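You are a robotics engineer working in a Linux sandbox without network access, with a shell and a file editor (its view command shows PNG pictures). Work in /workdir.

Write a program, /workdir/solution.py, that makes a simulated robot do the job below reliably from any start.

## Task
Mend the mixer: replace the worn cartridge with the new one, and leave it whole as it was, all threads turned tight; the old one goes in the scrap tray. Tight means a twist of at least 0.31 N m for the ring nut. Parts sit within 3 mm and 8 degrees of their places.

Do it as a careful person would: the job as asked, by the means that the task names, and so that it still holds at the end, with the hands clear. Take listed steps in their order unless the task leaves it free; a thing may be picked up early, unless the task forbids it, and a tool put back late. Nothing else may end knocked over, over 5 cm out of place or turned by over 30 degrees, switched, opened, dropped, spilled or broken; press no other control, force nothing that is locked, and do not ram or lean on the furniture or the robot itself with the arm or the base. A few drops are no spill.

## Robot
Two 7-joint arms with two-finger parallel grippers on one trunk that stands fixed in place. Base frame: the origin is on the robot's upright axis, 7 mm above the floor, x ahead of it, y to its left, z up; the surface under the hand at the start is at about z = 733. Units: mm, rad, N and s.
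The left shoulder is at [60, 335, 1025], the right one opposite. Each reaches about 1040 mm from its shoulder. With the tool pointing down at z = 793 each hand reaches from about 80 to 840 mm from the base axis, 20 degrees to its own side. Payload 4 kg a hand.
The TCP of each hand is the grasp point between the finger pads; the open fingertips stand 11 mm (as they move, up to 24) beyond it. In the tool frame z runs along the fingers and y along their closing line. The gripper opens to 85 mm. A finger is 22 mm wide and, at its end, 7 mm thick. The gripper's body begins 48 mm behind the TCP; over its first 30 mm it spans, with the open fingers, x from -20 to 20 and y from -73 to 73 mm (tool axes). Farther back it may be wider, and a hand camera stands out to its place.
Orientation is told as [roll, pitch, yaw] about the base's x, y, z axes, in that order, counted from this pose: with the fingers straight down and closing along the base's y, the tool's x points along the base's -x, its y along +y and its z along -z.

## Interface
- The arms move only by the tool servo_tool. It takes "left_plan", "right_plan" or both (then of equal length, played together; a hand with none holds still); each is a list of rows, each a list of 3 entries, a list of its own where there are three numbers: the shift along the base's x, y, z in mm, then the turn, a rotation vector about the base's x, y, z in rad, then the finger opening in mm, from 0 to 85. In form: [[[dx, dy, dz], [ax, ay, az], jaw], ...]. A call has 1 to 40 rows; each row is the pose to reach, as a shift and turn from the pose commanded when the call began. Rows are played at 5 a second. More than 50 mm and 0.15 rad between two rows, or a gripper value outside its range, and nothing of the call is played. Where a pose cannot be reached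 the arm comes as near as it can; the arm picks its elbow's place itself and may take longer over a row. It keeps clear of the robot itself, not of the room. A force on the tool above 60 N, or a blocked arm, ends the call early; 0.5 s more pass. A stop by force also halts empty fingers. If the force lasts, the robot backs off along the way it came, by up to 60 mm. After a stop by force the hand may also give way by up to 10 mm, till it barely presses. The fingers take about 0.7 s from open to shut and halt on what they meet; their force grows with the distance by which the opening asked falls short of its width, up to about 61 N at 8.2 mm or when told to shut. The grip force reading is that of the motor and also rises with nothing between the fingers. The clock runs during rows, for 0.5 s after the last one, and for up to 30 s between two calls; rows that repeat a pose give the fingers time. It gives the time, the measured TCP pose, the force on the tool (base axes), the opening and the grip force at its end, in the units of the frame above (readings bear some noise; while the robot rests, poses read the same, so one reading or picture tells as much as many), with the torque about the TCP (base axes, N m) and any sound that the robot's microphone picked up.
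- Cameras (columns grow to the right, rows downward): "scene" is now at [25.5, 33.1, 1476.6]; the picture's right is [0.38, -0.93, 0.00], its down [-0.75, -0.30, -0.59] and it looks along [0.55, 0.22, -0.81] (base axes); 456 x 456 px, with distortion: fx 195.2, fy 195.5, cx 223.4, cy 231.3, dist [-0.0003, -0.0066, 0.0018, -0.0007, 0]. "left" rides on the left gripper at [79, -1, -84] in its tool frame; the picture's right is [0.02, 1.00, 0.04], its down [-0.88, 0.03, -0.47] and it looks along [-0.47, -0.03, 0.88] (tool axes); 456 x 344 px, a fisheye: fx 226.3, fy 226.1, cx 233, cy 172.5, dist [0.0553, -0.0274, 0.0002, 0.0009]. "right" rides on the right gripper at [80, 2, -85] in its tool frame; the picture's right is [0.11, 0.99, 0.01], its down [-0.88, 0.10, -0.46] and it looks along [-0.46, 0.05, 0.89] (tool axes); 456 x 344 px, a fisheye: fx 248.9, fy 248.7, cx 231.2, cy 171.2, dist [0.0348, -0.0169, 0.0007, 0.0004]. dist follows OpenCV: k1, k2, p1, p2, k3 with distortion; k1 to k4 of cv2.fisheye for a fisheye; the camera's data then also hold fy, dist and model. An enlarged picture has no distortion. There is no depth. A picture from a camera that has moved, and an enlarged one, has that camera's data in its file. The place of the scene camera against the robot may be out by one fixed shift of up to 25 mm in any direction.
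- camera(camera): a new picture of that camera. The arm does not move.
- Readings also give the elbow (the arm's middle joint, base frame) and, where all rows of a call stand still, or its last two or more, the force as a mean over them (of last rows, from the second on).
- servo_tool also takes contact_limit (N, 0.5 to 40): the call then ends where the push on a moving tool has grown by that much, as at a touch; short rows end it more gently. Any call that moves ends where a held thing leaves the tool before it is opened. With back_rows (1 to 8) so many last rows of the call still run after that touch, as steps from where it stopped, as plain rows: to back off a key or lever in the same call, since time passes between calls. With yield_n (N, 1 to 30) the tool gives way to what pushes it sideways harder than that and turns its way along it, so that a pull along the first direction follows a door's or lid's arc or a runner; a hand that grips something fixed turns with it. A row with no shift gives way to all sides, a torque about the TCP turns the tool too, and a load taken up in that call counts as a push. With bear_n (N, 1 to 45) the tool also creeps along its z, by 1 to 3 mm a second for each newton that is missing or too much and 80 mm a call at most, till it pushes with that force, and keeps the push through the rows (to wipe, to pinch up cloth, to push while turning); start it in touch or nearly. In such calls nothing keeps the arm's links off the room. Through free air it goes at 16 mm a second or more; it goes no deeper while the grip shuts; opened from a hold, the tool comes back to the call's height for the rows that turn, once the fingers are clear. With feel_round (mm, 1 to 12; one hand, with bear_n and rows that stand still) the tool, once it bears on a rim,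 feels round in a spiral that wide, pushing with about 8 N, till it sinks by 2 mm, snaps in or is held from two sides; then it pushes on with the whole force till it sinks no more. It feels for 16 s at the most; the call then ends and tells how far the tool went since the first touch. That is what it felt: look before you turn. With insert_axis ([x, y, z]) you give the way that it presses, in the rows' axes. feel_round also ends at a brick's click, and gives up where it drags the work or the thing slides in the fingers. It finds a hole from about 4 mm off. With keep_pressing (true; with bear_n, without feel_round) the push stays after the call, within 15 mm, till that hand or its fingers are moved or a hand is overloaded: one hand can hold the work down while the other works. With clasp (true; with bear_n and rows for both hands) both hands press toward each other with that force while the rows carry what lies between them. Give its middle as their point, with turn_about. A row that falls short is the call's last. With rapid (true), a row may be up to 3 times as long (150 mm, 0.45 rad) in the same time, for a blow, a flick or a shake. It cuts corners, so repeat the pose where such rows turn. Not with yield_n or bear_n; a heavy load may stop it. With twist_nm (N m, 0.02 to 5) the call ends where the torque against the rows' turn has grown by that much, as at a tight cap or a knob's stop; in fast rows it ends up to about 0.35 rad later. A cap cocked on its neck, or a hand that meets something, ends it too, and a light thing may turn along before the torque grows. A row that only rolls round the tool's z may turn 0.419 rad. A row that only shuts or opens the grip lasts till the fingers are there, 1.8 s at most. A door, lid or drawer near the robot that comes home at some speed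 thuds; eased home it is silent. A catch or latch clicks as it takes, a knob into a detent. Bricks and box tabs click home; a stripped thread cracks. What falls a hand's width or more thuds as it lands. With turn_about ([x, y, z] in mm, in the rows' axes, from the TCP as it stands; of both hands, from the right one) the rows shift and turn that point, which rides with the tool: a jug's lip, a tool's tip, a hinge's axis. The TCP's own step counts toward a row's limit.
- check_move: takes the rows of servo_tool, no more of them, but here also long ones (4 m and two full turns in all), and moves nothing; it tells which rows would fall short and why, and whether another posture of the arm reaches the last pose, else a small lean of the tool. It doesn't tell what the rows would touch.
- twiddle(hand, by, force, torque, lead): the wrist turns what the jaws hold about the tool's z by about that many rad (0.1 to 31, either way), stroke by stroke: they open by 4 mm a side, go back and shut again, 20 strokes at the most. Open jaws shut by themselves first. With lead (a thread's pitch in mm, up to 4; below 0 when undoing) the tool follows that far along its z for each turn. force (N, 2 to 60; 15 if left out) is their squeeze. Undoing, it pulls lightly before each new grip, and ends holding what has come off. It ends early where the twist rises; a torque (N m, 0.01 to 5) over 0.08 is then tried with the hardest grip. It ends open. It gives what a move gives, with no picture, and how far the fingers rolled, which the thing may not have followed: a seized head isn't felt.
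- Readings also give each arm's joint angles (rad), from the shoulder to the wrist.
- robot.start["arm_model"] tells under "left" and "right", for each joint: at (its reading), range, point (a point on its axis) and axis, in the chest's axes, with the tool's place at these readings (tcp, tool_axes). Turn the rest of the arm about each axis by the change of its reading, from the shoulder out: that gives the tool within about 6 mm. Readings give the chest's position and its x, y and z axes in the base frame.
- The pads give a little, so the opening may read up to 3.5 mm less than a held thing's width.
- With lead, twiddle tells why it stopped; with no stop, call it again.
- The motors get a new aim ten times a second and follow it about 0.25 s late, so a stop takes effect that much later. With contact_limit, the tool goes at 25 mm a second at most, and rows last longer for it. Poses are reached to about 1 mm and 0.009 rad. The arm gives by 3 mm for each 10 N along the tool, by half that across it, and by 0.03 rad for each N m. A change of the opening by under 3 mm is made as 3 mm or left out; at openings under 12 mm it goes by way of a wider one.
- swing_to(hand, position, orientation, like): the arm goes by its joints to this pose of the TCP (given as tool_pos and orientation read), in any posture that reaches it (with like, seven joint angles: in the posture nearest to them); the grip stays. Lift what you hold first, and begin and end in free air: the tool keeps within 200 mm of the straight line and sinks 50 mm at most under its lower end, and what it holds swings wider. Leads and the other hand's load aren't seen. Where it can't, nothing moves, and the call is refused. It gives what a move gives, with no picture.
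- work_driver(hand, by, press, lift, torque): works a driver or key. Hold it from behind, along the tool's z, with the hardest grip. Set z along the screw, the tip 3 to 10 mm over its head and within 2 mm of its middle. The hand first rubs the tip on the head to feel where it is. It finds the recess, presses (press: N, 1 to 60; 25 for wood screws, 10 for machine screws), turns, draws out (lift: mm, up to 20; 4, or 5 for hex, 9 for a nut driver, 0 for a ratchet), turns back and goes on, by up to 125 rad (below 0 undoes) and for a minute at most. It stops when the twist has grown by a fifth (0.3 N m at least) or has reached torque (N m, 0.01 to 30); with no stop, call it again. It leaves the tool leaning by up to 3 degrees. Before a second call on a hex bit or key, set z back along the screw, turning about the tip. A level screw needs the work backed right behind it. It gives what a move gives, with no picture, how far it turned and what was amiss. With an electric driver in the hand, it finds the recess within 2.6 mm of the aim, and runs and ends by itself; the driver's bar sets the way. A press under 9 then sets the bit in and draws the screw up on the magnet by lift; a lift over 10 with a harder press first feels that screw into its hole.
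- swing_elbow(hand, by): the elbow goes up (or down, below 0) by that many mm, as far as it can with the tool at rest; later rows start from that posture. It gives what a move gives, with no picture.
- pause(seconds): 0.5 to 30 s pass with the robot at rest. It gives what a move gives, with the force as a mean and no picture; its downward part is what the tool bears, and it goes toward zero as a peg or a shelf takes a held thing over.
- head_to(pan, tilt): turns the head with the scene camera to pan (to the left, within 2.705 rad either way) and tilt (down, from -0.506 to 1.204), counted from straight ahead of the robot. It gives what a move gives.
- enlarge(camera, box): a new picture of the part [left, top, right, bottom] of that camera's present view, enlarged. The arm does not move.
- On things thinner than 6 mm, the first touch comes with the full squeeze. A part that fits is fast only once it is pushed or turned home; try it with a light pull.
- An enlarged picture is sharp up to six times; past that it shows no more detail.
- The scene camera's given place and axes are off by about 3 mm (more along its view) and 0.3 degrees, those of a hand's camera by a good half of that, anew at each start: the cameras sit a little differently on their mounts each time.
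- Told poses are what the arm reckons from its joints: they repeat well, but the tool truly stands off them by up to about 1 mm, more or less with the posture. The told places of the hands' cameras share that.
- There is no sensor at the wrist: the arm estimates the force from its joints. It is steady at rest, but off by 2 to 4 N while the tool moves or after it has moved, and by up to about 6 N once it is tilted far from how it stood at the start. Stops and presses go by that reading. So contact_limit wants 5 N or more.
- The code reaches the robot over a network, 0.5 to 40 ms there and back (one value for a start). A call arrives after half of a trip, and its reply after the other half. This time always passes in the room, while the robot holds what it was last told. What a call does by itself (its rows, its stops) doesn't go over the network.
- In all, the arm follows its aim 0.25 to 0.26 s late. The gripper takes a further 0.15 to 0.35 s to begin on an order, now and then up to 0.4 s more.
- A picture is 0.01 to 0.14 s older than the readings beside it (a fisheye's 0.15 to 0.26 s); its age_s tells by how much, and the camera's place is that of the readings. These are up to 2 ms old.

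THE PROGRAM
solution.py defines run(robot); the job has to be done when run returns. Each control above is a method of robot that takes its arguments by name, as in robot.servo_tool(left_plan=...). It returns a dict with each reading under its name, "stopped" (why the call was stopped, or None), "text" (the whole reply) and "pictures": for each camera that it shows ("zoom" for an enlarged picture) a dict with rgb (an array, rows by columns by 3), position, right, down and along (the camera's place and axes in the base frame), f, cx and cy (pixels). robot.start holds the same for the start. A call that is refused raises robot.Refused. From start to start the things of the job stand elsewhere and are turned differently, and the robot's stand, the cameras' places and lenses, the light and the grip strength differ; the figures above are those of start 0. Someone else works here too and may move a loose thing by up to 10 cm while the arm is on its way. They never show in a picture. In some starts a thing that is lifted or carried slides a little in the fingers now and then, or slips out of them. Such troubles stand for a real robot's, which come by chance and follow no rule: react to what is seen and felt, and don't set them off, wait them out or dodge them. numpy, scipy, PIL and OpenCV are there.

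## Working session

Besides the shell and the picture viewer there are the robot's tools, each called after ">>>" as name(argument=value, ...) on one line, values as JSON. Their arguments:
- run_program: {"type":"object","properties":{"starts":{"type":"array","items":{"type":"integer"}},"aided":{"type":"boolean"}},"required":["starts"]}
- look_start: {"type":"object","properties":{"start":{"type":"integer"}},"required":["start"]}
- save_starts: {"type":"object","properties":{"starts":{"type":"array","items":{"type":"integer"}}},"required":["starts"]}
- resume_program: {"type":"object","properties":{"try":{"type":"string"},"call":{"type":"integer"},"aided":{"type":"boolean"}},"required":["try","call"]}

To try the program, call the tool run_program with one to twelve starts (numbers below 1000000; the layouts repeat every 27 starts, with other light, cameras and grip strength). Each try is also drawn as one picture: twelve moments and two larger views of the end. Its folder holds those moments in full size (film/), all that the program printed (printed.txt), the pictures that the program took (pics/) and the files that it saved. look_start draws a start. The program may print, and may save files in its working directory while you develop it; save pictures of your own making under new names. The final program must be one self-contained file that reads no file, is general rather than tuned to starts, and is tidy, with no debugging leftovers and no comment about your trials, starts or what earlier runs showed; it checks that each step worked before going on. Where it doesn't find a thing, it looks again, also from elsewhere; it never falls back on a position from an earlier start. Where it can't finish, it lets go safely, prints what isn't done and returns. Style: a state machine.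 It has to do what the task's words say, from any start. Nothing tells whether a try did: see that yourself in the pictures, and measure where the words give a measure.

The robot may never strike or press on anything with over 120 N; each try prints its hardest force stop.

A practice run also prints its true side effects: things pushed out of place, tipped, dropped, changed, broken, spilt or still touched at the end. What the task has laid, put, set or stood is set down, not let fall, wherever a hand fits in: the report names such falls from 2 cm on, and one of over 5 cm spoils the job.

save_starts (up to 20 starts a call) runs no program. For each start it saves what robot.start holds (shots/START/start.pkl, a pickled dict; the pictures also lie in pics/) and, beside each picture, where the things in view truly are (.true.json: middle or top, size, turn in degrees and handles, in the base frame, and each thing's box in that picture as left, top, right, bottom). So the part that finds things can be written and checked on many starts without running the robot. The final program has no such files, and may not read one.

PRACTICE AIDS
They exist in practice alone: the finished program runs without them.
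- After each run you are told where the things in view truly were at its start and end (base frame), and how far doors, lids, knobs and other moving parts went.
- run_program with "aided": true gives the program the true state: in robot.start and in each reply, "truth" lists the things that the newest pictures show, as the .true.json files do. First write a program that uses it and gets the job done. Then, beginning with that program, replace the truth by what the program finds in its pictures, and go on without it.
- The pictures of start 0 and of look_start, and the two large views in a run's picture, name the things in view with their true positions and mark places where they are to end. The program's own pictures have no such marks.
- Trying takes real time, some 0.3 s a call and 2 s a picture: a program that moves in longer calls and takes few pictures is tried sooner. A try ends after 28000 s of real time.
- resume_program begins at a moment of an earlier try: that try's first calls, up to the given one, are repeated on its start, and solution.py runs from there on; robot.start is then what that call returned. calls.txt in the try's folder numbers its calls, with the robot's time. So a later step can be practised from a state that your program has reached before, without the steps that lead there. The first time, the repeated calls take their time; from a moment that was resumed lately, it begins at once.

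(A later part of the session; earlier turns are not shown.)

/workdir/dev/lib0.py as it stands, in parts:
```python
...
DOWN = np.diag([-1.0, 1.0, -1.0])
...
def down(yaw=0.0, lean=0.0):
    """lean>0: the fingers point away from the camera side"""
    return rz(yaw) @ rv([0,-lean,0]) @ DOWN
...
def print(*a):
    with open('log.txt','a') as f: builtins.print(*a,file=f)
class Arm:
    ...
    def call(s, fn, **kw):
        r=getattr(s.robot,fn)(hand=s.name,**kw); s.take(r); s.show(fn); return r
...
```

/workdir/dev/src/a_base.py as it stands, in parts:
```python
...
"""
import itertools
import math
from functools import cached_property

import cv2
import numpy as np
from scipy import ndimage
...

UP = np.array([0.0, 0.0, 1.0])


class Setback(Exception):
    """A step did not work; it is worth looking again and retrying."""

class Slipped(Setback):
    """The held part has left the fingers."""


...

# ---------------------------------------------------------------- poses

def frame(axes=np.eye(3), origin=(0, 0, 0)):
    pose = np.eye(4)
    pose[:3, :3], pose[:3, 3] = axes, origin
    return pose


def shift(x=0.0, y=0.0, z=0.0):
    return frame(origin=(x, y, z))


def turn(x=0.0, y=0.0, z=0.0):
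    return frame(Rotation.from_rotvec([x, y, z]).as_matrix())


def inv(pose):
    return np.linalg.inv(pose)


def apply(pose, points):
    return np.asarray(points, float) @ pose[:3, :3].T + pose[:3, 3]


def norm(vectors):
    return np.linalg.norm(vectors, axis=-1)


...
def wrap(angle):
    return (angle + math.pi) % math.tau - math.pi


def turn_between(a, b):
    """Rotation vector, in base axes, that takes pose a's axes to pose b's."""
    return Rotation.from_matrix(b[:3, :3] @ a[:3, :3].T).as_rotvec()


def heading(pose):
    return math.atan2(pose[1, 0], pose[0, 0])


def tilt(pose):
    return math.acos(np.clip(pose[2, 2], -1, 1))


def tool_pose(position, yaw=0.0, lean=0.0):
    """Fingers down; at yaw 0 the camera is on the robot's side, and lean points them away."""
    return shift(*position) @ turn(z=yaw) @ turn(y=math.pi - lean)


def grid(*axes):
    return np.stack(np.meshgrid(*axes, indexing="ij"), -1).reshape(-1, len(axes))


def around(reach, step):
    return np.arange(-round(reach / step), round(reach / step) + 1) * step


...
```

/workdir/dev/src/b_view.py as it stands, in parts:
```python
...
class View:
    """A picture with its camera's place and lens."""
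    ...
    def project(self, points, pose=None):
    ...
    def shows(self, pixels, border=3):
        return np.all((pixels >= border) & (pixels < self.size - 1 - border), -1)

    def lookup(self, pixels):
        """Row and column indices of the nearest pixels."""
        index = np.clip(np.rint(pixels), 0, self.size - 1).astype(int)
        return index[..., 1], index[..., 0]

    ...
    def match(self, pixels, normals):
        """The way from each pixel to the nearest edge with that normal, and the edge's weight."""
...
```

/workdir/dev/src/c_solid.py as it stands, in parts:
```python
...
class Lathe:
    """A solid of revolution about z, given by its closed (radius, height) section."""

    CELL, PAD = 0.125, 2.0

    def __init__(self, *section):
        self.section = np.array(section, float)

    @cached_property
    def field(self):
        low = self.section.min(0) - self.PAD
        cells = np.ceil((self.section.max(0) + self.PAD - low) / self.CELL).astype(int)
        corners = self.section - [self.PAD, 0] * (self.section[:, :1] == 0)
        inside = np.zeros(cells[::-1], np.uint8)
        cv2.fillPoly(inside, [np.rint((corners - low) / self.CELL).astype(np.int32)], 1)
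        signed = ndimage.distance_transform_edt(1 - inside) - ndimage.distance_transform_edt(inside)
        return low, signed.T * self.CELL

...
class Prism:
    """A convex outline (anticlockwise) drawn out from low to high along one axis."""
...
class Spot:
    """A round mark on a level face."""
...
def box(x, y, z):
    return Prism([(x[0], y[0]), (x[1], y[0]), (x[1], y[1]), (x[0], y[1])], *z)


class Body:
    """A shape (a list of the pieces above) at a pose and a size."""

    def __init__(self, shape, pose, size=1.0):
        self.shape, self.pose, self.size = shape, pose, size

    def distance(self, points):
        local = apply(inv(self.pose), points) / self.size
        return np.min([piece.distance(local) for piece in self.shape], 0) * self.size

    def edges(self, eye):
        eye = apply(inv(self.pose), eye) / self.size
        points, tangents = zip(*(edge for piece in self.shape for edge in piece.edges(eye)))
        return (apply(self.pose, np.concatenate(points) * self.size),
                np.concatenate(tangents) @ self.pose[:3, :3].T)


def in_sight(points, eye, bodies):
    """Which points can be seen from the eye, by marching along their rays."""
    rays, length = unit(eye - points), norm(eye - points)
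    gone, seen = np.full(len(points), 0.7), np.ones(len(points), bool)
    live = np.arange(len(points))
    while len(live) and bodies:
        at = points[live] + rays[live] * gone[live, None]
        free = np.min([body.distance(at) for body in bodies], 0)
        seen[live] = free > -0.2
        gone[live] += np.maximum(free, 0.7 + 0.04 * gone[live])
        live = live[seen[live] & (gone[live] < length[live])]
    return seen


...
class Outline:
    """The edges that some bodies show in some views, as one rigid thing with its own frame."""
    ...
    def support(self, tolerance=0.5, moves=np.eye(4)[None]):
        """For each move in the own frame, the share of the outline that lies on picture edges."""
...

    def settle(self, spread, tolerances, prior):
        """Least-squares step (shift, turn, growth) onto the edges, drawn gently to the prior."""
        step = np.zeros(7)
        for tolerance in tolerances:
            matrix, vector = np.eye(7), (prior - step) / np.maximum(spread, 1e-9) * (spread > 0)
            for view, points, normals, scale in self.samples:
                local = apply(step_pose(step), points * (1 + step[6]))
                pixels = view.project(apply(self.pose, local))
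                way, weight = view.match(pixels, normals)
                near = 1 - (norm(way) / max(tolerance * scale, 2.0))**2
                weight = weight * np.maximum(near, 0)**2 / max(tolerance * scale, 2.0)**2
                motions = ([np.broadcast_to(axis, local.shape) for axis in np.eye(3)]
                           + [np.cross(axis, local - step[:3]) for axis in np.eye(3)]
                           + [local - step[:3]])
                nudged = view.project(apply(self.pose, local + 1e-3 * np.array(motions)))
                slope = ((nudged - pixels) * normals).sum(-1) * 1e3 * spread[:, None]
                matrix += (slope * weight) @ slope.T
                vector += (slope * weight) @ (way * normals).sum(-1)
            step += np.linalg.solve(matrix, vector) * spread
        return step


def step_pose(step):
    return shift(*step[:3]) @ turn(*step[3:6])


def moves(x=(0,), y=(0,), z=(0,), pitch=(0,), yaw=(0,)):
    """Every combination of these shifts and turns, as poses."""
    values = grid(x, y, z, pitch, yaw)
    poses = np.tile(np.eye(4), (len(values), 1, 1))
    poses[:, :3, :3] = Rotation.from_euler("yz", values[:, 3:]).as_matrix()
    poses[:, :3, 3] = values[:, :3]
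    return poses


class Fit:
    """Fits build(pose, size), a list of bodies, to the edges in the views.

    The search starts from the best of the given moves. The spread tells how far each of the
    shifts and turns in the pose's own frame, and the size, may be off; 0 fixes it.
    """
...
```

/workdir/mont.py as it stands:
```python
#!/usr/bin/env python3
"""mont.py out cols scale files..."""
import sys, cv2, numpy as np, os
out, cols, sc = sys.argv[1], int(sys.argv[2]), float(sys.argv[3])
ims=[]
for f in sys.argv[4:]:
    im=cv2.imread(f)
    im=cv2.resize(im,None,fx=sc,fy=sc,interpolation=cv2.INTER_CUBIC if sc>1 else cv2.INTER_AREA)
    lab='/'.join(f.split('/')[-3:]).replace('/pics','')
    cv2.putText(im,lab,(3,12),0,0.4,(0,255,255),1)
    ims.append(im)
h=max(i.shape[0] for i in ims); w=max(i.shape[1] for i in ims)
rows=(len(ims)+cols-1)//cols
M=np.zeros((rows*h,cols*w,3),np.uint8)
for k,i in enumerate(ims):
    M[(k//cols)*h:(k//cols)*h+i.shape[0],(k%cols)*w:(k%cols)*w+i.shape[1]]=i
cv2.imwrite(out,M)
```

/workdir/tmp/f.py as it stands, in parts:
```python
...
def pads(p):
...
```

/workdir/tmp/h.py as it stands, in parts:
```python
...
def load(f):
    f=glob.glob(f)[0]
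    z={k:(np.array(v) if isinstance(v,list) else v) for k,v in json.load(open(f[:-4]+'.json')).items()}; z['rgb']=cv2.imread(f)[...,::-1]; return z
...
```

View /workdir/tmp/a.png

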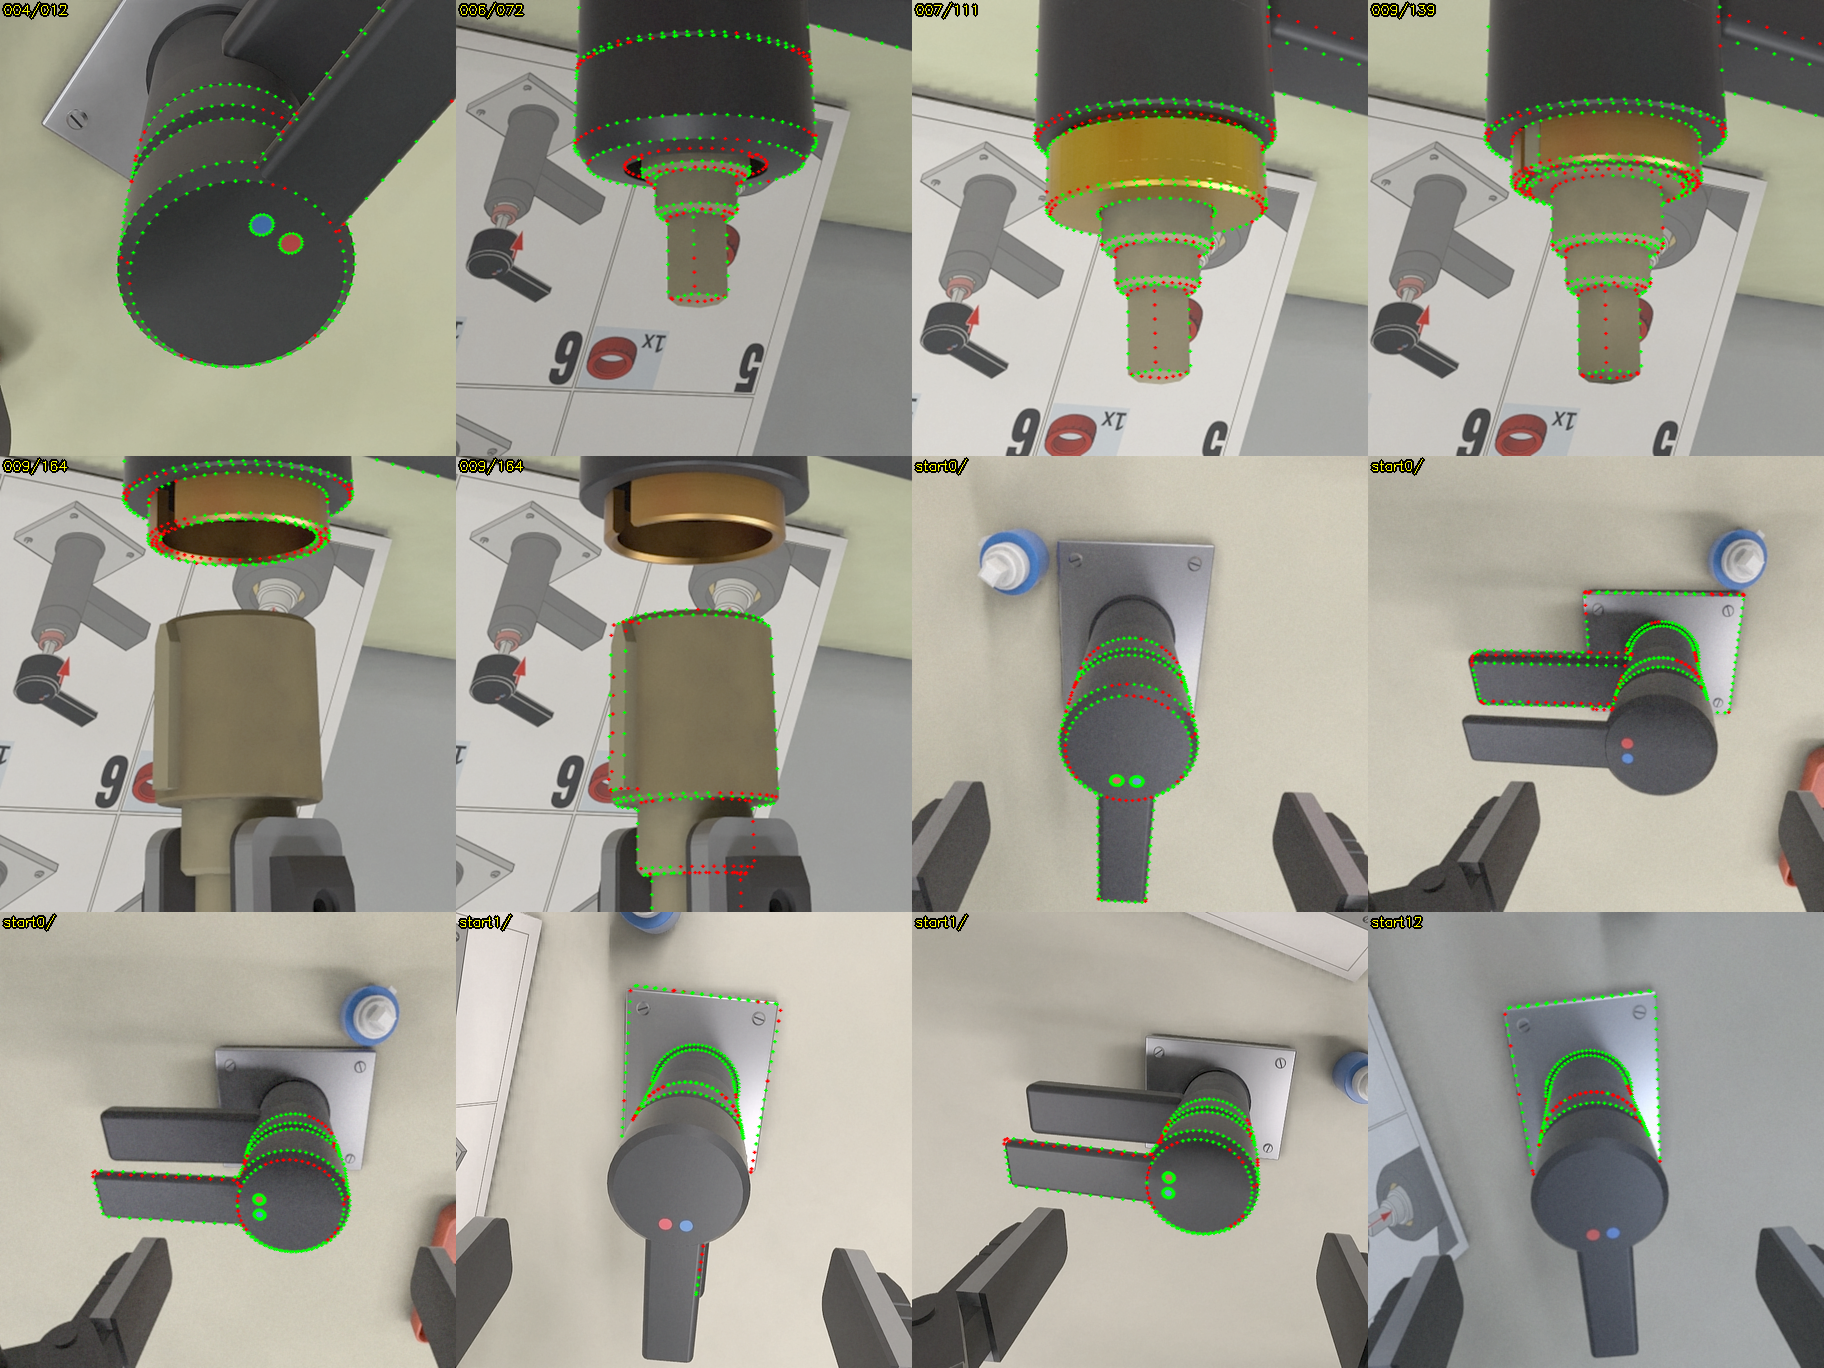

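```bash
cd /workdir && cat > dev/e1.py <<'E'
def run(robot):
    A={n:Arm(robot,n) for n in ('left','right')}
    def cm(n,rows):
        try:
            r=robot.check_move(**{n+'_plan':rows}); print('CM',rows,{k:v for k,v in r.items() if k not in ('pictures','truth')})
        except robot.Refused as e: print('refused',e)
    a=A['left']; print(a.q,A['right'].q)
    cm('left',[[[50,0,-100],[0,0,1.5],85]])
    cm('left',[[[50,0,-100],[0,0,-1.5],85]])
    cm('left',[[[100,0,0],[0,0,0],85],[[500,0,0],[0,0,0],85]])
    for n,a in A.items():
        s=1 if n=='left' else -1
        for like in ([0,0.3,0,1.4,0,1.5,2.6],[0,0.3,0,1.4,0,1.5,-2.6]):
          try:
            R=down(0.6*np.sign(like[6]),0.4)
            r=a.call('swing_to',position=[470,s*300,1120],orientation=list(Rot.from_matrix(R@DOWN).as_euler('xyz')),like=like); print(a.q,r[n+'_elbow'],r['text'])
          except robot.Refused as e: print('refused',e)
E
cat dev/lib0.py dev/e1.py > solution.py
python - <<'E'
import json,glob,pickle
for s in range(14):
    T={}
    for f in glob.glob(f'shots/{s}/pics/*.true.json'):
        for t in json.load(open(f))['things']: T[t['name']]=t
    st=pickle.load(open(f'shots/{s}/start.pkl','rb'))
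    g=lambda n:(T[n]['centre'][:2],T[n]['yaw']) if n in T else None
    print(s,'mix',g('dome cover'),'new',g('new cartridge'),'tray',g('scrap tray'),[round(x) for x in T['scrap tray']['size']],'leaf',g('tap leaflet'),[round(x) for x in T['tap leaflet']['size']],'L',[round(x) for x in st['left_tool_pos']],'R',[round(x) for x in st['right_tool_pos']])
E
```

```text
Traceback (most recent call last):
  File "<stdin>", line 8, in <module>
KeyError: 'tap leaflet'
```

>>> run_program(starts=[8], aided=true)

```text
start 8: the program ran to its end; ended at 41 s after 7 calls; force stops 0; side effects: none; picture: runs/015_start8/film.png
truly, at the start (base frame, mm): new cartridge middle [511.0, 18.0, 772.0], turned -30.0 degrees; mixer lever middle [726.0, 202.0, 868.0], turned -97.0 degrees; dome cover middle [723.0, 171.0, 841.0], turned -97.0 degrees; scrap tray top [766.0, -161.0, 740.0], turned -125.0 degrees
truly, at the end (base frame, mm): new cartridge middle [511.0, 18.0, 772.0], turned -30.0 degrees; mixer lever middle [726.0, 202.0, 868.0], turned -97.0 degrees; dome cover middle [723.0, 171.0, 841.0], turned -97.0 degrees; scrap tray top [766.0, -161.0, 740.0], turned -125.0 degrees
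```

```bash
cd /workdir && cat runs/01[5-9]_start8/log.txt | cut -c1-1500
```

```text
[2.182, -0.471, 1.669, 1.58, 0.471, 1.517, 2.615] [0.225, 0.354, -0.438, 1.311, 0.147, 1.508, 2.491]
CM [[[50, 0, -100], [0, 0, 1.5], 85]] {'stopped': None, 'text': 'every row is in reach', 'every row is in reach': ''}
CM [[[50, 0, -100], [0, 0, -1.5], 85]] {'stopped': None, 'text': 'left hand would fall short: row 1 (row 1: joint 6, 7 at its end (1 is at the shoulder); short by 30.0 mm and 0.401 rad; another posture of the arm reaches the last pose)', 'left hand would fall short': 'row 1 (row 1: joint 6, 7 at its end (1 is at the shoulder); short by 30.0 mm and 0.401 rad; another posture of the arm reaches the last pose)'}
CM [[[100, 0, 0], [0, 0, 0], 85], [[500, 0, 0], [0, 0, 0], 85]] {'stopped': None, 'text': 'left hand would fall short: row 2 (row 2: joint 1, 6, 7 at its end (1 is at the shoulder); short by 249.0 mm and 0.0 rad; no clear posture reaches the last pose from here)', 'left hand would fall short': 'row 2 (row 2: joint 1, 6, 7 at its end (1 is at the shoulder); short by 249.0 mm and 0.0 rad; no clear posture reaches the last pose from here)'}
swing_to l t 5.4 [ 469.8  299.6 1119.8] [-0.004, -0.403, 0.599] F [1.2 1.1 0.3] T [-0.25  0.3   0.11] gap 85.2 grip 0.1 q7 2.168  
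[0.611, 0.021, 0.318, 1.681, 0.325, 1.196, 2.168] [71.9, 327.9, 1444.9] time_s: 5.4
left_tool_pos: [469.8, 299.6, 1119.8]
left_orientation: [-0.004, -0.403, 0.599]
left_wrist_force: [1.2, 1.1, 0.3]
left_torque: [-0.25, 0.3, 0.11]
left_finger_gap: 85.2
left_grip_force: 0.1
left_joint angles: [0.611, 0.021, 0.318, 1.681, 0.325, 1.196, 2.168]
left_elbow: [71.9, 327.9, 1444.9]
right_tool_pos: [447.1, -108.2, 1091.8]
right_orientation: [0.002, 0.0, -0.002]
right_wrist_force: [0.6, -1.3, 1.4]
right_torque: [0.21, 0.05, 0.0]
right_finger_gap: 85.2
right_grip_force: 0.0
right_joint angles: [0.225, 0.354, -0.438, 1.311, 0.147, 1.508, 2.491]
right_elbow: [201.2, -304.1, 1420.1]
chest position: [-0.1, 0.1, 1024.9]
chest axes: [[1.0, 0.0, 0.0], [0.0, 1.0, 0.0], [0.0, 0.0, 1.0]]
head pan, tilt: [-0.072, 0.873]
swing_to l t 19.1 [ 470.3  299.3 1120. ] [0.006, -0.398, -0.605] F [0.9 0.8 0.8] T [-0.06  0.18  0.01] gap 85.2 grip 0.1 q7 -2.342  
[0.332, -0.01, 0.449, 1.71, -0.276, 1.147, -2.342] [60.0, 335.9, 1446.0] time_s: 19.1
left_tool_pos: [470.3, 299.3, 1120.0]
left_orientation: [0.006, -0.398, -0.605]
left_wrist_force: [0.9, 0.8, 0.8]
left_torque: [-0.06, 0.18, 0.01]
left_finger_gap: 85.2
left_grip_force: 0.1
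left_joint angles: [0.332, -0.01, 0.449, 1.71, -0.276, 1.147, -2.342]
left_elbow: [60.0, 335.9, 1446.0]
right_tool_pos: [447.0, -108.2, 1091.8]
right_orientation: [0.002, 0.0, -0.002]
right_wrist_force: [0.2, -0.1, 2.2]
right_torque: [0.05, 0.06, 0.05]
right_finger_gap: 85.2
right_grip_force: 0.1
right_joint angles: [0.225, 0.354, -0.438, 1.311, 0.147, 1.508, 2.491]
right_elbow: [201.2, -304.1, 1420.1]
chest position: [-0.1, 0.1, 1024.9]
chest axes: [[1.0, 0.0, 0.0], [0.0, 1.0, 0.0], [0.0, 0.0, 1.0]]
head pan, tilt: [-0.072, 0.873]
swing_to r t 24.5 [ 469.6 -299.7 1119.4] [0.005, -0.4, 0.599] F [ 1.8 -2.2  2. ] T [0.29 0.32 0.17] gap 85.2 grip 0.1 q7 2.707  
[2.105, -0.965, 0.902, 1.719, 0.967, 1.642, 2.707] [241.1, -621.0, 1268.9] time_s: 24.5
left_tool_pos: [470.3, 299.6, 1120.1]
left_orientation: [0.006, -0.398, -0.605]
left_wrist_force: [-1.2, 1.7, 0.3]
left_torque: [-0.22, -0.12, 0.16]
left_finger_gap: 85.2
left_grip_force: 0.2
left_joint angles: [0.33, -0.01, 0.45, 1.71, -0.276, 1.147, -2.342]
left_elbow: [60.0, 335.9, 1446.0]
right_tool_pos: [469.6, -299.7, 1119.4]
right_orientation: [0.005, -0.4, 0.599]
right_wrist_force: [1.8, -2.2, 2.0]
right_torque: [0.29, 0.32, 0.17]
right_finger_gap: 85.2
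right_grip_force: 0.1
right_joint angles: [2.105, -0.965, 0.902, 1.719, 0.967, 1.642, 2.707]
right_elbow: [241.1, -621.0, 1268.9]
chest position: [-0.1, 0.1, 1024.9]
chest axes: [[1.0, 0.0, 0.0], [0.0, 1.0, 0.0], [0.0, 0.0, 1.0]]
head pan, tilt: [-0.072, 0.873]
swing_to r t 41.1 [ 470.2 -299.6 1120. ] [-0.002, -0.403, -0.598] F [ 0.8 -0.8  0.9] T [0.19 0.11 0.04] gap 85.2 grip 0.1 q7 -2.841  
[-2.012, -0.974, -0.88, 1.646, -0.946, 1.693, -2.841] [203.1, -9.0, 1257.1] time_s: 41.1
left_tool_pos: [470.2, 299.8, 1120.1]
left_orientation: [-0.002, -0.401, -0.602]
left_wrist_force: [0.0, 1.7, 0.9]
left_torque: [-0.21, 0.21, -0.05]
left_finger_gap: 85.2
left_grip_force: 0.1
left_joint angles: [0.326, -0.009, 0.454, 1.71, -0.286, 1.152, -2.332]
left_elbow: [60.9, 336.1, 1445.8]
right_tool_pos: [470.2, -299.6, 1120.0]
right_orientation: [-0.002, -0.403, -0.598]
right_wrist_force: [0.8, -0.8, 0.9]
right_torque: [0.19, 0.11, 0.04]
right_finger_gap: 85.2
right_grip_force: 0.1
right_joint angles: [-2.012, -0.974, -0.88, 1.646, -0.946, 1.693, -2.841]
right_elbow: [203.1, -9.0, 1257.1]
chest position: [-0.1, 0.1, 1024.9]
chest axes: [[1.0, 0.0, 0.0], [0.0, 1.0, 0.0], [0.0, 0.0, 1.0]]
head pan, tilt: [-0.072, 0.873]
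```

```bash
cd /workdir && cat > tmp/lay.py <<'E'
import json,glob,pickle
L={}
for s in range(14):
    T={}
    for f in glob.glob(f'shots/{s}/pics/*.true.json'):
        for t in json.load(open(f))['things']:
            if 'centre' in t: T[t['name']]=t
    for f in glob.glob(f'runs/014_start{s}/data.pkl'): T={**pickle.load(open(f,'rb'))['truth'],**T}
    st=pickle.load(open(f'shots/{s}/start.pkl','rb')); L[s]=T
    g=lambda n:([round(x) for x in T[n]['centre'][:2]],round(T[n]['yaw'])) if n in T else None
    z=lambda n:[round(x) for x in T[n]['size']] if n in T else None
    print(s,'mix',g('dome cover'),'new',g('new cartridge'),'tray',g('scrap tray'),z('scrap tray'),'leaf',g('tap leaflet'),z('tap leaflet'),'L',[round(x) for x in st['left_tool_pos']],'R',[round(x) for x in st['right_tool_pos']])
pickle.dump(L,open('tmp/lay.pkl','wb'))
E
python tmp/lay.py; ls runs/002_start0/pics; python mont.py tmp/a.png 3 1 runs/002_start0/pics/00[1-9]*.png
```

```text
0 mix ([649, 429], -84) new ([726, 388], -31) tray ([511, 220], -85) [119, 159, 27] leaf ([981, 416], -84) [403, 185, 255] L [436, 451, 1138] R [375, 33, 1048]
1 mix ([692, 124], -87) new ([731, 19], -36) tray ([699, -256], -137) [124, 144, 28] leaf ([941, 237], -102) [449, 206, 284] L [421, 185, 1157] R [426, -174, 1121]
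2 mix ([694, 260], -91) new ([595, 191], -109) tray ([695, -48], -85) [112, 153, 30] leaf None None L [375, 267, 1140] R [453, -78, 1103]
3 mix ([698, 66], -96) new ([571, -33], 13) tray ([581, -167], -170) [128, 156, 26] leaf ([938, -8], -83) [406, 186, 256] L [353, 130, 1168] R [416, -197, 1080]
4 mix ([600, 230], -91) new ([698, 134], 69) tray None None leaf None None L [442, 316, 1087] R [376, -16, 1132]
5 mix ([635, 48], -95) new ([501, 117], -125) tray ([511, -147], 48) [117, 162, 28] leaf ([811, 77], -99) [452, 207, 286] L [428, 168, 1124] R [435, -149, 1086]
6 mix ([632, -103], -84) new ([728, -106], -142) tray ([692, -292], -44) [115, 160, 26] leaf None None L [446, 115, 1062] R [435, -325, 1127]
7 mix ([669, -324], -84) new ([544, -267], -64) tray ([633, -523], -65) [112, 154, 27] leaf ([859, -275], -86) [425, 195, 269] L [460, -1, 1163] R [409, -434, 1083]
8 mix ([723, 171], -97) new ([511, 18], -30) tray ([766, -161], -125) [125, 153, 26] leaf ([931, 228], -110) [406, 186, 256] L [446, 312, 1080] R [447, -108, 1092]
9 mix ([626, 112], -92) new ([475, 128], -49) tray ([529, -93], -111) [122, 150, 28] leaf ([971, 166], -91) [450, 206, 284] L [452, 302, 1120] R [435, -149, 1087]
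10 mix ([684, 350], -93) new ([604, 321], 75) tray None None leaf None None L [436, 451, 1129] R [376, 6, 1092]
11 mix ([633, 82], -94) new ([624, 5], 127) tray ([481, -77], 80) [117, 147, 29] leaf None None L [421, 185, 1152] R [431, -161, 1104]
12 mix ([696, 195], -88) new ([659, 69], -136) tray ([708, -160], -53) [124, 160, 30] leaf ([929, 104], -82) [450, 206, 284] L [452, 302, 1064] R [442, -128, 1134]
13 mix ([628, 139], -96) new ([637, 19], -86) tray None None leaf None None L [454, 297, 1102] R [436, -147, 1104]
000_left.json
000_left.png
000_right.json
000_right.png
000_scene.json
000_scene.png
001_zoom.json
001_zoom.png
002_zoom.json
002_zoom.png
003_zoom.json
003_zoom.png
004_zoom.json
004_zoom.png
005_zoom.json
005_zoom.png
```

View /workdir/tmp/a.png

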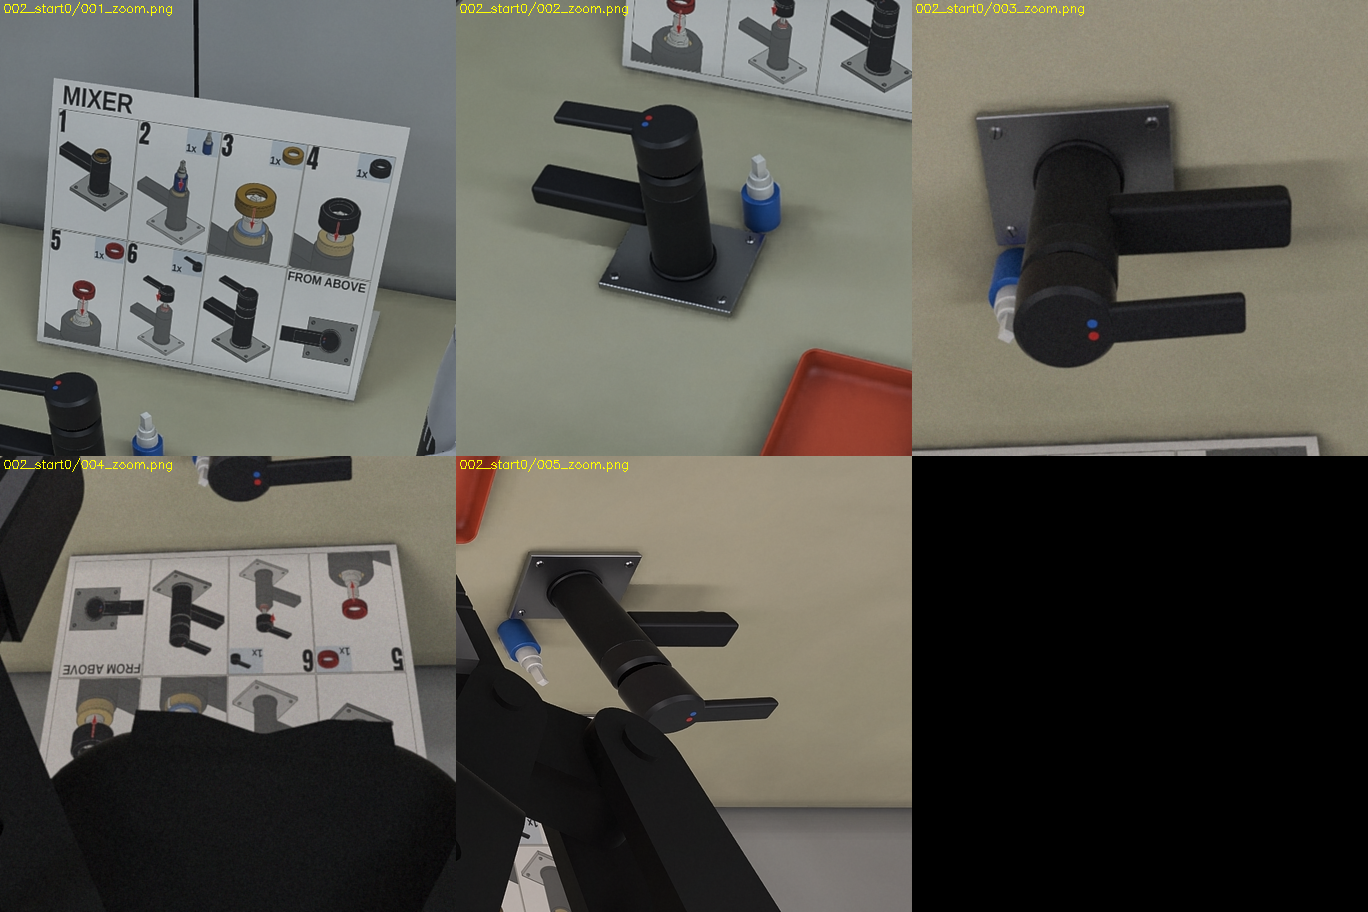

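```bash
cd /workdir && cp -r dev/src dev/src_old && python - <<'E'
s=open('dev/src/c_solid.py').read()
a=s.index("class Body:"); b=s.index("def in_sight")
s=s[:a]+'''class Body:
    """A shape (a list of the pieces above) at a pose and a size."""

    def __init__(self, shape, pose, size=1.0):
        self.shape, self.pose, self.size = shape, pose, size

    def moved(self, motion):
        return Body(self.shape, motion @ self.pose, self.size)

    def pieces(self):
        return [Body([piece], self.pose, self.size) for piece in self.shape]

    def distance(self, points):
        local = apply(inv(self.pose), points) / self.size
        return np.min([piece.distance(local) for piece in self.shape], 0) * self.size

    def edges(self, eye):
        eye = apply(inv(self.pose), eye) / self.size
        points, tangents = zip(*(edge for piece in self.shape for edge in piece.edges(eye)))
        return (apply(self.pose, np.concatenate(points) * self.size),
                np.concatenate(tangents) @ self.pose[:3, :3].T)

    def skin(self):
        return self.edges(self.pose[:3, 3])[0]


'''+s[b:]
a=s.index("    def settle(")
s=s[:a]+'''    def settle(self, spread, tolerances, prior):
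        """Least-squares shift and turn onto the edges, drawn gently toward the prior."""
        step = np.zeros(6)
        for tolerance in tolerances:
            matrix, vector = np.eye(6), (prior - step) / np.maximum(spread, 1e-9)
            for view, points, normals, scale in self.samples:
                local = apply(step_pose(step), points)
                pixels = view.project(apply(self.pose, local))
                way, weight = view.match(pixels, normals)
                limit = max(tolerance * scale, 2.0)
                weight = weight * (np.maximum(1 - (norm(way) / limit)**2, 0) / limit)**2
                motions = ([np.broadcast_to(axis, local.shape) for axis in np.eye(3)]
                           + [np.cross(axis, local - step[:3]) for axis in np.eye(3)])
                nudged = view.project(apply(self.pose, local + 1e-3 * np.array(motions)))
                slope = ((nudged - pixels) * normals).sum(-1) * 1e3 * spread[:, None]
                matrix += (slope * weight) @ slope.T
                vector += (slope * weight) @ (way * normals).sum(-1)
            step += np.linalg.solve(matrix, vector) * spread
        return step


def step_pose(step):
    return shift(*step[:3]) @ turn(*step[3:])


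def moves(x=(0,), y=(0,), z=(0,), pitch=(0,), yaw=(0,)):
    """Every combination of these shifts and turns, as poses."""
    values = grid(x, y, z, pitch, yaw)
    poses = np.tile(np.eye(4), (len(values), 1, 1))
    poses[:, :3, :3] = Rotation.from_euler("yz", values[:, 3:]).as_matrix()
    poses[:, :3, 3] = values[:, :3]
    return poses


class Fit:
    """The motion that lays some bodies onto the edges in the views, and how well it does.

    It starts from the best of the moves in search. The spread tells how far each of the
    three shifts and three turns may then be off; 0 fixes it. Both count in the pivot's frame.
    """

    def __init__(self, views, bodies, pivot, spread, search=None, catch=1.5, others=()):
        def outline_at(pose):
            return Outline(views, [body.moved(pose @ inv(pivot)) for body in bodies], pose, others)

        outline, gone = outline_at(pivot), np.zeros(6)
        if search is not None:
            scores = np.concatenate([outline.support(catch, batch) for batch
                                     in np.array_split(search, len(search) // 100 + 1)])
            outline = outline_at(pivot @ search[np.argmax(scores)])
        for tolerances in (np.geomspace(catch, 0.8, 8), np.geomspace(0.8, 0.4, 5)):
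            step = outline.settle(np.array(spread, float), tolerances, -gone)
            outline, gone = outline_at(outline.pose @ step_pose(step)), gone + step
        self.motion, self.support = outline.pose @ inv(pivot), outline.support()[0]


def best_turn(views, body, others=(), tolerance=0.6):
    """The body's pose, turned about its axis to where its unround pieces fit the views best."""
    def evidence(pose):
        round_piece, *rest = Body(body.shape, pose, body.size).pieces()
        outline = Outline(views, rest, pose, [round_piece, *others])
        supports = outline.support(tolerance, nudges)
        found = supports.max() * max(outline.count, 30) - 0.3 * outline.count
        return found, pose @ nudges[supports.argmax()]

    nudges = moves(yaw=around(0.1, 0.01))
    turns = [body.pose @ turn(z=angle) for angle in np.arange(0, math.tau, 0.2)]
    return max(map(evidence, turns), key=first)[1]


'''
open('dev/src/c_solid.py','w').write(s)

s=open('dev/src/a_base.py').read()
s=s.replace("import itertools\nimport math\nfrom functools import cached_property\n","import math\nfrom enum import Enum, auto\nfrom functools import cached_property, lru_cache\nfrom operator import itemgetter\n")
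s=s.replace("UP = np.array([0.0, 0.0, 1.0])\n","UP = np.array([0.0, 0.0, 1.0])\nfirst = itemgetter(0)\n")
a=s.index("class Slipped"); b=s.index("# ---------------------------------------------------------------- poses")
s=s[:a]+s[b:]
s=s.replace('''def heading(pose):''','''def between(a, b, share):
    """The pose that share of the straight way from a to b."""
    axes = (turn(*turn_between(a, b) * share) @ a)[:3, :3]
    return frame(axes, a[:3, 3] + (b[:3, 3] - a[:3, 3]) * share)


def apart(a, b):
    """Distance and angle between two poses."""
    return norm(a[:3, 3] - b[:3, 3]), norm(turn_between(a, b))


def heading(pose):''')
s=s.replace('''def heading(pose):
    return math.atan2(pose[1, 0], pose[0, 0])
''','''def heading(pose):
    """How far a pose is turned about the vertical, judged by its y axis."""
    return math.atan2(-pose[0, 1], pose[1, 1])


def upright(position, yaw=0.0):
    return shift(*position) @ turn(z=yaw)
''')
s=s.replace("return shift(*position) @ turn(z=yaw) @ turn(y=math.pi - lean)","return upright(position, yaw) @ turn(y=math.pi - lean)")
open('dev/src/a_base.py','w').write(s)

s=open('dev/src/b_view.py').read()
a=s.index("    @cached_property\n    def smooth"); b=s.index("    @cached_property\n    def edges")
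s=s[:a]+'''    def sample(self, mask, points):
        """Which points are in view and fall on the mask."""
        pixels = self.project(points)
        return mask[self.lookup(pixels)] & self.shows(pixels)

    def cover(self, bodies=()):
        """Mask of the pixels that the hand and these bodies take up."""
        mask = np.zeros(self.rgb.shape[:2], np.uint8)
        for body in [*self.screens, *bodies]:
            for piece in body.pieces():
                pixels = np.rint(self.project(piece.skin())).astype(np.int32)
                cv2.fillConvexPoly(mask, cv2.convexHull(pixels), 1)
        return ndimage.binary_dilation(mask, iterations=2)

    @cached_property
    def tones(self):
        """Red, green and blue as shares of the table's colour, which fills most of a wide view."""
        smooth = cv2.GaussianBlur(self.rgb, (0, 0), 1.0) + 3
        width, height = self.size
        middle = smooth[:height // 2, width // 5:-width // 5].reshape(-1, 3)
        table = np.median(middle[middle.sum(1) > 0.7 * np.median(middle.sum(1))], 0)
        return np.moveaxis(smooth / table, -1, 0)

    @cached_property
    def bare(self):
        """Mask of the bare table: the largest stretch of its colour that no edge crosses."""
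        plain = (self.tones.min(0) > 0.5) & (self.tones.max(0) < 1.2 * self.tones.min(0))
        place, _, nearest = self.edges
        plain[self.lookup(place[np.unique(nearest)])] = False
        label, _ = ndimage.label(ndimage.distance_transform_edt(plain) > 7)
        largest = np.argmax(np.bincount(label.ravel(), minlength=2)[1:]) + 1
        return ndimage.distance_transform_edt(label != largest) < 7

'''+s[b:]
open('dev/src/b_view.py','w').write(s)
E
cat > dev/src/d_things.py <<'E'
# ---------------------------------------------------------------- the things

# Each shape stands on z = 0 with its round piece first; keys point along x, spout and handle
# against it. The true size differs by some percent and is measured.
MIXER = [
    Lathe((0, 3.3), (28.8, 3.3), (28.8, 10.4), (25.7, 10.4), (25.7, 94.6), (25.1, 95.2),
          (20, 95.2), (20, 103.8), (19.1, 104.7), (18.2, 104.7), (17.3, 103.8), (17.3, 71.2),
          (0, 71.2)),
    box((-59, 59), (-47.5, 47.5), (0, 4.3)),
    Prism([(-13, 51.4), (13, 51.4), (16.7, 55), (16.7, 66.6), (13, 70.3), (-13, 70.3),
           (-16.7, 66.6), (-16.7, 55)], -120, -20, axis=0)]
CARTRIDGE = [
    Lathe((0, 0), (15.4, 0), (16.7, 1.3), (16.7, 33.9), (16.1, 34.5), (11.45, 34.5),
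          (11.45, 45.9), (10.45, 46.9), (8.6, 46.9), (8.6, 53.6), (7.6, 54.6), (0, 54.6)),
    box((-4.35, 4.35), (-4.35, 4.35), (54.6, 70.4)),
    box((15, 19.4), (-2.5, 2.5), (1.9, 32.6))]
NUT = [Lathe((20.3, 0), (22.85, 0), (22.85, 12.3), (22.05, 13.1), (12.3, 13.1), (12.3, 8.7),
             (20.3, 8.7))]
DOME = [Lathe((23.6, 0), (25.8, 0), (25.8, 16.05), (22.9, 20), (15.1, 20), (15.1, 16.3),
              (23.6, 15.3))]
RING = [Lathe((9, 0), (13.9, 0), (13.9, 8.25), (9.9, 8.25), (9, 7.3))]
LEVER = [
    Lathe((23, 0), (25.7, 0), (25.7, 27.3), (22.95, 30.6), (0, 30.6), (0, 20), (23, 20)),
    box((-87.6, -22), (-11.2, 11.2), (24.5, 28.1)),
    Spot(-13.3, 3.8, 30.6, 2.4), Spot(-13.3, -3.8, 30.6, 2.4)]


def tray_shape(length, width, height=30, wall=7):
    x, y = length / 2, width / 2
    return [box((-x, x), (-y, y), (0, 4)),
            box((-x, wall - x), (-y, y), (0, height)), box((x - wall, x), (-y, y), (0, height)),
            box((-x, x), (-y, wall - y), (0, height)), box((-x, x), (y - wall, y), (0, height))]


def is_black(red, green, blue):
    return np.maximum(red, green) < 0.42


def is_red(red, green, blue):
    return (red > 1.7 * green) & (red > 1.6 * blue) & (red > 0.3)


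def is_brass(red, green, blue):
    return (green > 1.6 * blue) & (red < 1.8 * green)


def is_blue(red, green, blue):
    return (blue > 2 * red) & (blue > 1.3 * green) & (blue > 0.45)


def is_tan(red, green, blue):
    return (red > 1.15 * blue) & (red < 1.4 * green) & (0.25 < green) & (green < 0.85)


class Place(Enum):
    MIXER = "on the mixer"
    TABLE = "on the table"
    TRAY = "in the scrap tray"
    HAND = "in the hand"
    UNKNOWN = "not found"


class Part:
    """A loose part: its height on the mixer, and the height and width at which it is held."""

    def __init__(self, name, shape, colour, seat, hold, width, sag=0.0, place=Place.MIXER):
        self.name, self.shape, self.colour = name, shape, colour
        self.seat, self.hold, self.width, self.sag = seat, hold, width, sag
        self.keyed = len(shape) > 1
        self.height = Body(shape, np.eye(4)).skin()[:, 2].max()
        self.radius = shape[0].section[:, 0].max()
        self.place, self.pose = place, None


# ---------------------------------------------------------------- the hand

PAD_CORNER = 4.8


def fingertip(gap):
    """How far the fingertips stand beyond the TCP at this opening."""
    return math.sqrt(57.15**2 - (gap / 2 - 5.3)**2) - 32.2


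def pad_shape(gap):
    tip, face = fingertip(gap), gap / 2 + 0.27
    corner = [(tip - PAD_CORNER * (1 - math.sin(a)), PAD_CORNER * (1 - math.cos(a)) - 11)
              for a in np.linspace(0, math.pi / 2, 5)]
    side = [(tip - 37.5, -11), *corner]
    outline = side + [(z, -x) for z, x in reversed(side)]
    return [Prism(outline, *sorted([sign * (face + inner), sign * (face + outer)]), 1, False)
            for sign in (-1, 1) for inner, outer in ((0, 1.57), (1.57, 6.62))]


@lru_cache(maxsize=None)
def gripper_shape(gap):
    tip, face = fingertip(gap), gap / 2
    shape = [box((-20, 20), (-45, 45), (-105, -48))]
    for sign in (-1, 1):
        for half, across, along in (
                (11, (face, face + 7), (tip - 38, tip)),
                (11, (face + 7, face + 14), (tip - 43, tip - 7)),
                (20, (face, face + 31), (-60, tip - 41)),
                (20, (20, 65 + gap / 8), (-98, -55))):
            shape.append(box((-half, half), sorted(sign * np.array(across)), along))
    return shape


@lru_cache(maxsize=None)
def hand_skin(gap):
    """Points on the gripper, wrist and camera, in the tool's frame."""
    rest = [Lathe((0, -200), (46, -200), (46, -150), (40, -100), (0, -100)),
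            box((-53, -30), (-15, 15), (-127, -85)), box((66, 101), (-14, 14), (-121, -80)),
            box((35, 80), (-46, 46), (-175, -140))]
    return Body(gripper_shape(gap) + rest, np.eye(4)).skin()[::2]


E
cat > dev/src/e_arm.py <<'E'
class Arm:
    """One arm with its gripper and camera."""

    WRIST = 309.5                   # from the TCP back to the wrist
    REACH = 728.0                   # from the shoulder to the wrist
    SPIN = 2.45                     # of the hand, either way from where its camera faces outward
    TOUCH = 6.0

    def __init__(self, robot, side):
        self.robot, self.side = robot, side
        self.outward = 1 if side == "left" else -1
        self.shoulder = np.array([60.0, 330.0 * self.outward, 1025.0])
        self.read(robot.start)
        self.aim, self.jaw = self.pose, 85.0
        self.lens = View(robot.start["pictures"][side])
        self.mount = inv(self.pose) @ self.lens.pose
        self.correction = np.eye(4)
        self.resting = False

    def read(self, reply):
        axes = Rotation.from_euler("xyz", reply[f"{self.side}_orientation"]).as_matrix()
        self.pose = frame(axes, reply[f"{self.side}_tool_pos"]) @ turn(y=math.pi)
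        self.gap = min(reply[f"{self.side}_finger_gap"], 85.0)
        self.twist = reply[f"{self.side}_torque"][2]

    # where the hand can be

    def to_wrist(self, pose):
        return pose[:3, 3] - self.WRIST * pose[:3, 2] - self.shoulder

    def bearing(self, pose):
        x, y, _ = self.to_wrist(pose)
        return math.atan2(y, x)

    def spin(self, pose):
        return wrap(heading(pose) - self.bearing(pose) - math.pi)

    def reaches(self, pose):
        wrist = self.to_wrist(pose)
        return (norm(wrist) <= self.REACH and norm(wrist[:2]) > 280
                and abs(self.spin(pose)) <= self.SPIN)

    def drawn_in(self, pose):
        """The pose, moved level toward the shoulder as far as the arm's length demands."""
        x, y, z = self.to_wrist(pose)
        share = min(math.sqrt(max(self.REACH**2 - z**2, 0)) / math.hypot(x, y) - 1, 0)
        return shift(x * share, y * share) @ pose

    def route(self, goal, height):
        """Corners of the way up to that height, across, and down to the goal."""
        start, end = (self.drawn_in(shift(z=height - pose[2, 3]) @ pose)
                      for pose in (self.aim, goal))
        swing = self.spin(end) + self.bearing(end) - self.spin(start) - self.bearing(start)
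        halfway = tool_pose((start[:3, 3] + end[:3, 3]) / 2, heading(start) + swing / 2)
        return [start, self.drawn_in(halfway), end, goal] if abs(swing) > 2.6 else [start, end, goal]

    # moving

    def row(self, pose):
        return [(pose[:3, 3] - self.aim[:3, 3]).tolist(), turn_between(self.aim, pose).tolist(),
                float(self.jaw)]

    def servo(self, rows, goal, **options):
        """Plays the rows, which end at the goal. Returns why they stopped early, or None."""
        reply = self.robot.servo_tool(**{f"{self.side}_plan": rows}, **options)
        self.read(reply)
        self.aim = self.pose if reply["stopped"] else goal
        return reply["stopped"]

    def slide(self, goal, step, **options):
        """Goes straight to the goal at an even pace, for moves in touch with something."""
        distance, angle = apart(self.aim, goal)
        count = min(math.ceil(max(distance / step, angle / 0.1, 1)), 40)
        rows = [self.row(between(self.aim, goal, (k + 1) / count)) for k in range(count)]
        return self.servo(rows, goal, **options)

    def move(self, goal):
        """Goes straight to the goal through free air, easing in and out."""
        distance, angle = apart(self.aim, goal)
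        count = min(math.ceil(max(distance / 26, math.sqrt(distance) / 2, angle / 0.095, 1)), 39)
        shares = np.minimum(np.arange(1, count + 2) / count, 1)
        rows = [self.row(between(self.aim, goal, s * s * (3 - 2 * s))) for s in shares]
        stopped = self.servo(rows, goal)
        distance, angle = apart(self.pose, goal)
        # The commanded pose is not told; it is the mean about which the measured ones scatter.
        self.aim = between(self.aim, self.pose, 0.5 if distance < 1.5 else 1)
        if stopped or distance > 8 or angle > 0.08:
            raise Setback(stopped or "the hand fell short of its goal")

    def can_follow(self, poses):
        reply = self.robot.check_move(**{f"{self.side}_plan": [self.row(p) for p in poses]})
        return "fall short" not in reply["text"]

    def revolve(self, centre, angle, rise=0.0, step=0.14, rest=0, **options):
        """Turns the hand about the vertical through the centre."""
        count = math.ceil(abs(angle) / step)
        shares = np.minimum(np.arange(1, count + rest + 1) / count, 1).tolist()
        rows = [[[0, 0, rise * s], [0, 0, angle * s], float(self.jaw)] for s in shares]
        goal = upright(centre + rise * UP, angle) @ shift(*-centre) @ self.aim
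        return self.servo(rows, goal, turn_about=(centre - self.aim[:3, 3]).tolist(), **options)

    def set_jaw(self, opening):
        self.jaw = min(opening, 85.0)
        self.servo([self.row(self.aim)] * 2, self.aim)

    def rest(self):
        """Swings from high above the table to the arm's own side, with the elbow up."""
        bearing = 0.5 * self.outward
        position = self.shoulder + [430 * math.cos(bearing), 430 * math.sin(bearing), 75]
        spin = math.copysign(1.7, self.spin(self.pose))
        self.read(self.robot.swing_to(
            hand=self.side, position=position.tolist(),
            orientation=[0, 0, wrap(bearing + math.pi + spin)],
            like=[bearing, 0.3, 0, 1.4, 0, 1.5, -spin]))
        self.aim, self.resting = self.pose, True

    # looking

    def screens(self):
        return [Body(gripper_shape(round(self.gap)), self.pose)]

    def view(self):
        picture = self.robot.camera(camera=self.side)["pictures"][self.side]
        return View(picture, self.correction, self.screens())

    def zoom(self, point, radius):
        camera = self.pose @ self.mount @ self.correction
        half = int(np.clip(self.lens.focal[0] * radius / norm(point - camera[:3, 3]), 38, 170))
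        x, y = np.clip(self.lens.project(point, camera), half, self.lens.size - half).astype(int)
        reply = self.robot.enlarge(
            camera=self.side, box=[int(x - half), int(y - half), int(x + half), int(y + half)])
        return View(reply["pictures"]["zoom"], self.correction, self.screens())

    def calibrate(self):
        """Corrects the camera's given place by where it sees the open finger pads."""
        views = [self.zoom(apply(self.pose, (3, y, -6)), 27) for y in (-44, 44)]
        for view in views:
            view.screens = []
        camera = views[0].pose
        fit = Fit(views, [Body(pad_shape(85), self.pose)], frame(self.pose[:3, :3], camera[:3, 3]),
                  [3, 3, 3, 0.003, 0.003, 0.003], moves(around(6, 1), around(5, 1), around(7, 1)))
        if fit.support > 0.5:
            self.correction = self.correction @ inv(camera) @ inv(fit.motion) @ camera


E
```

```text
(no output)
```

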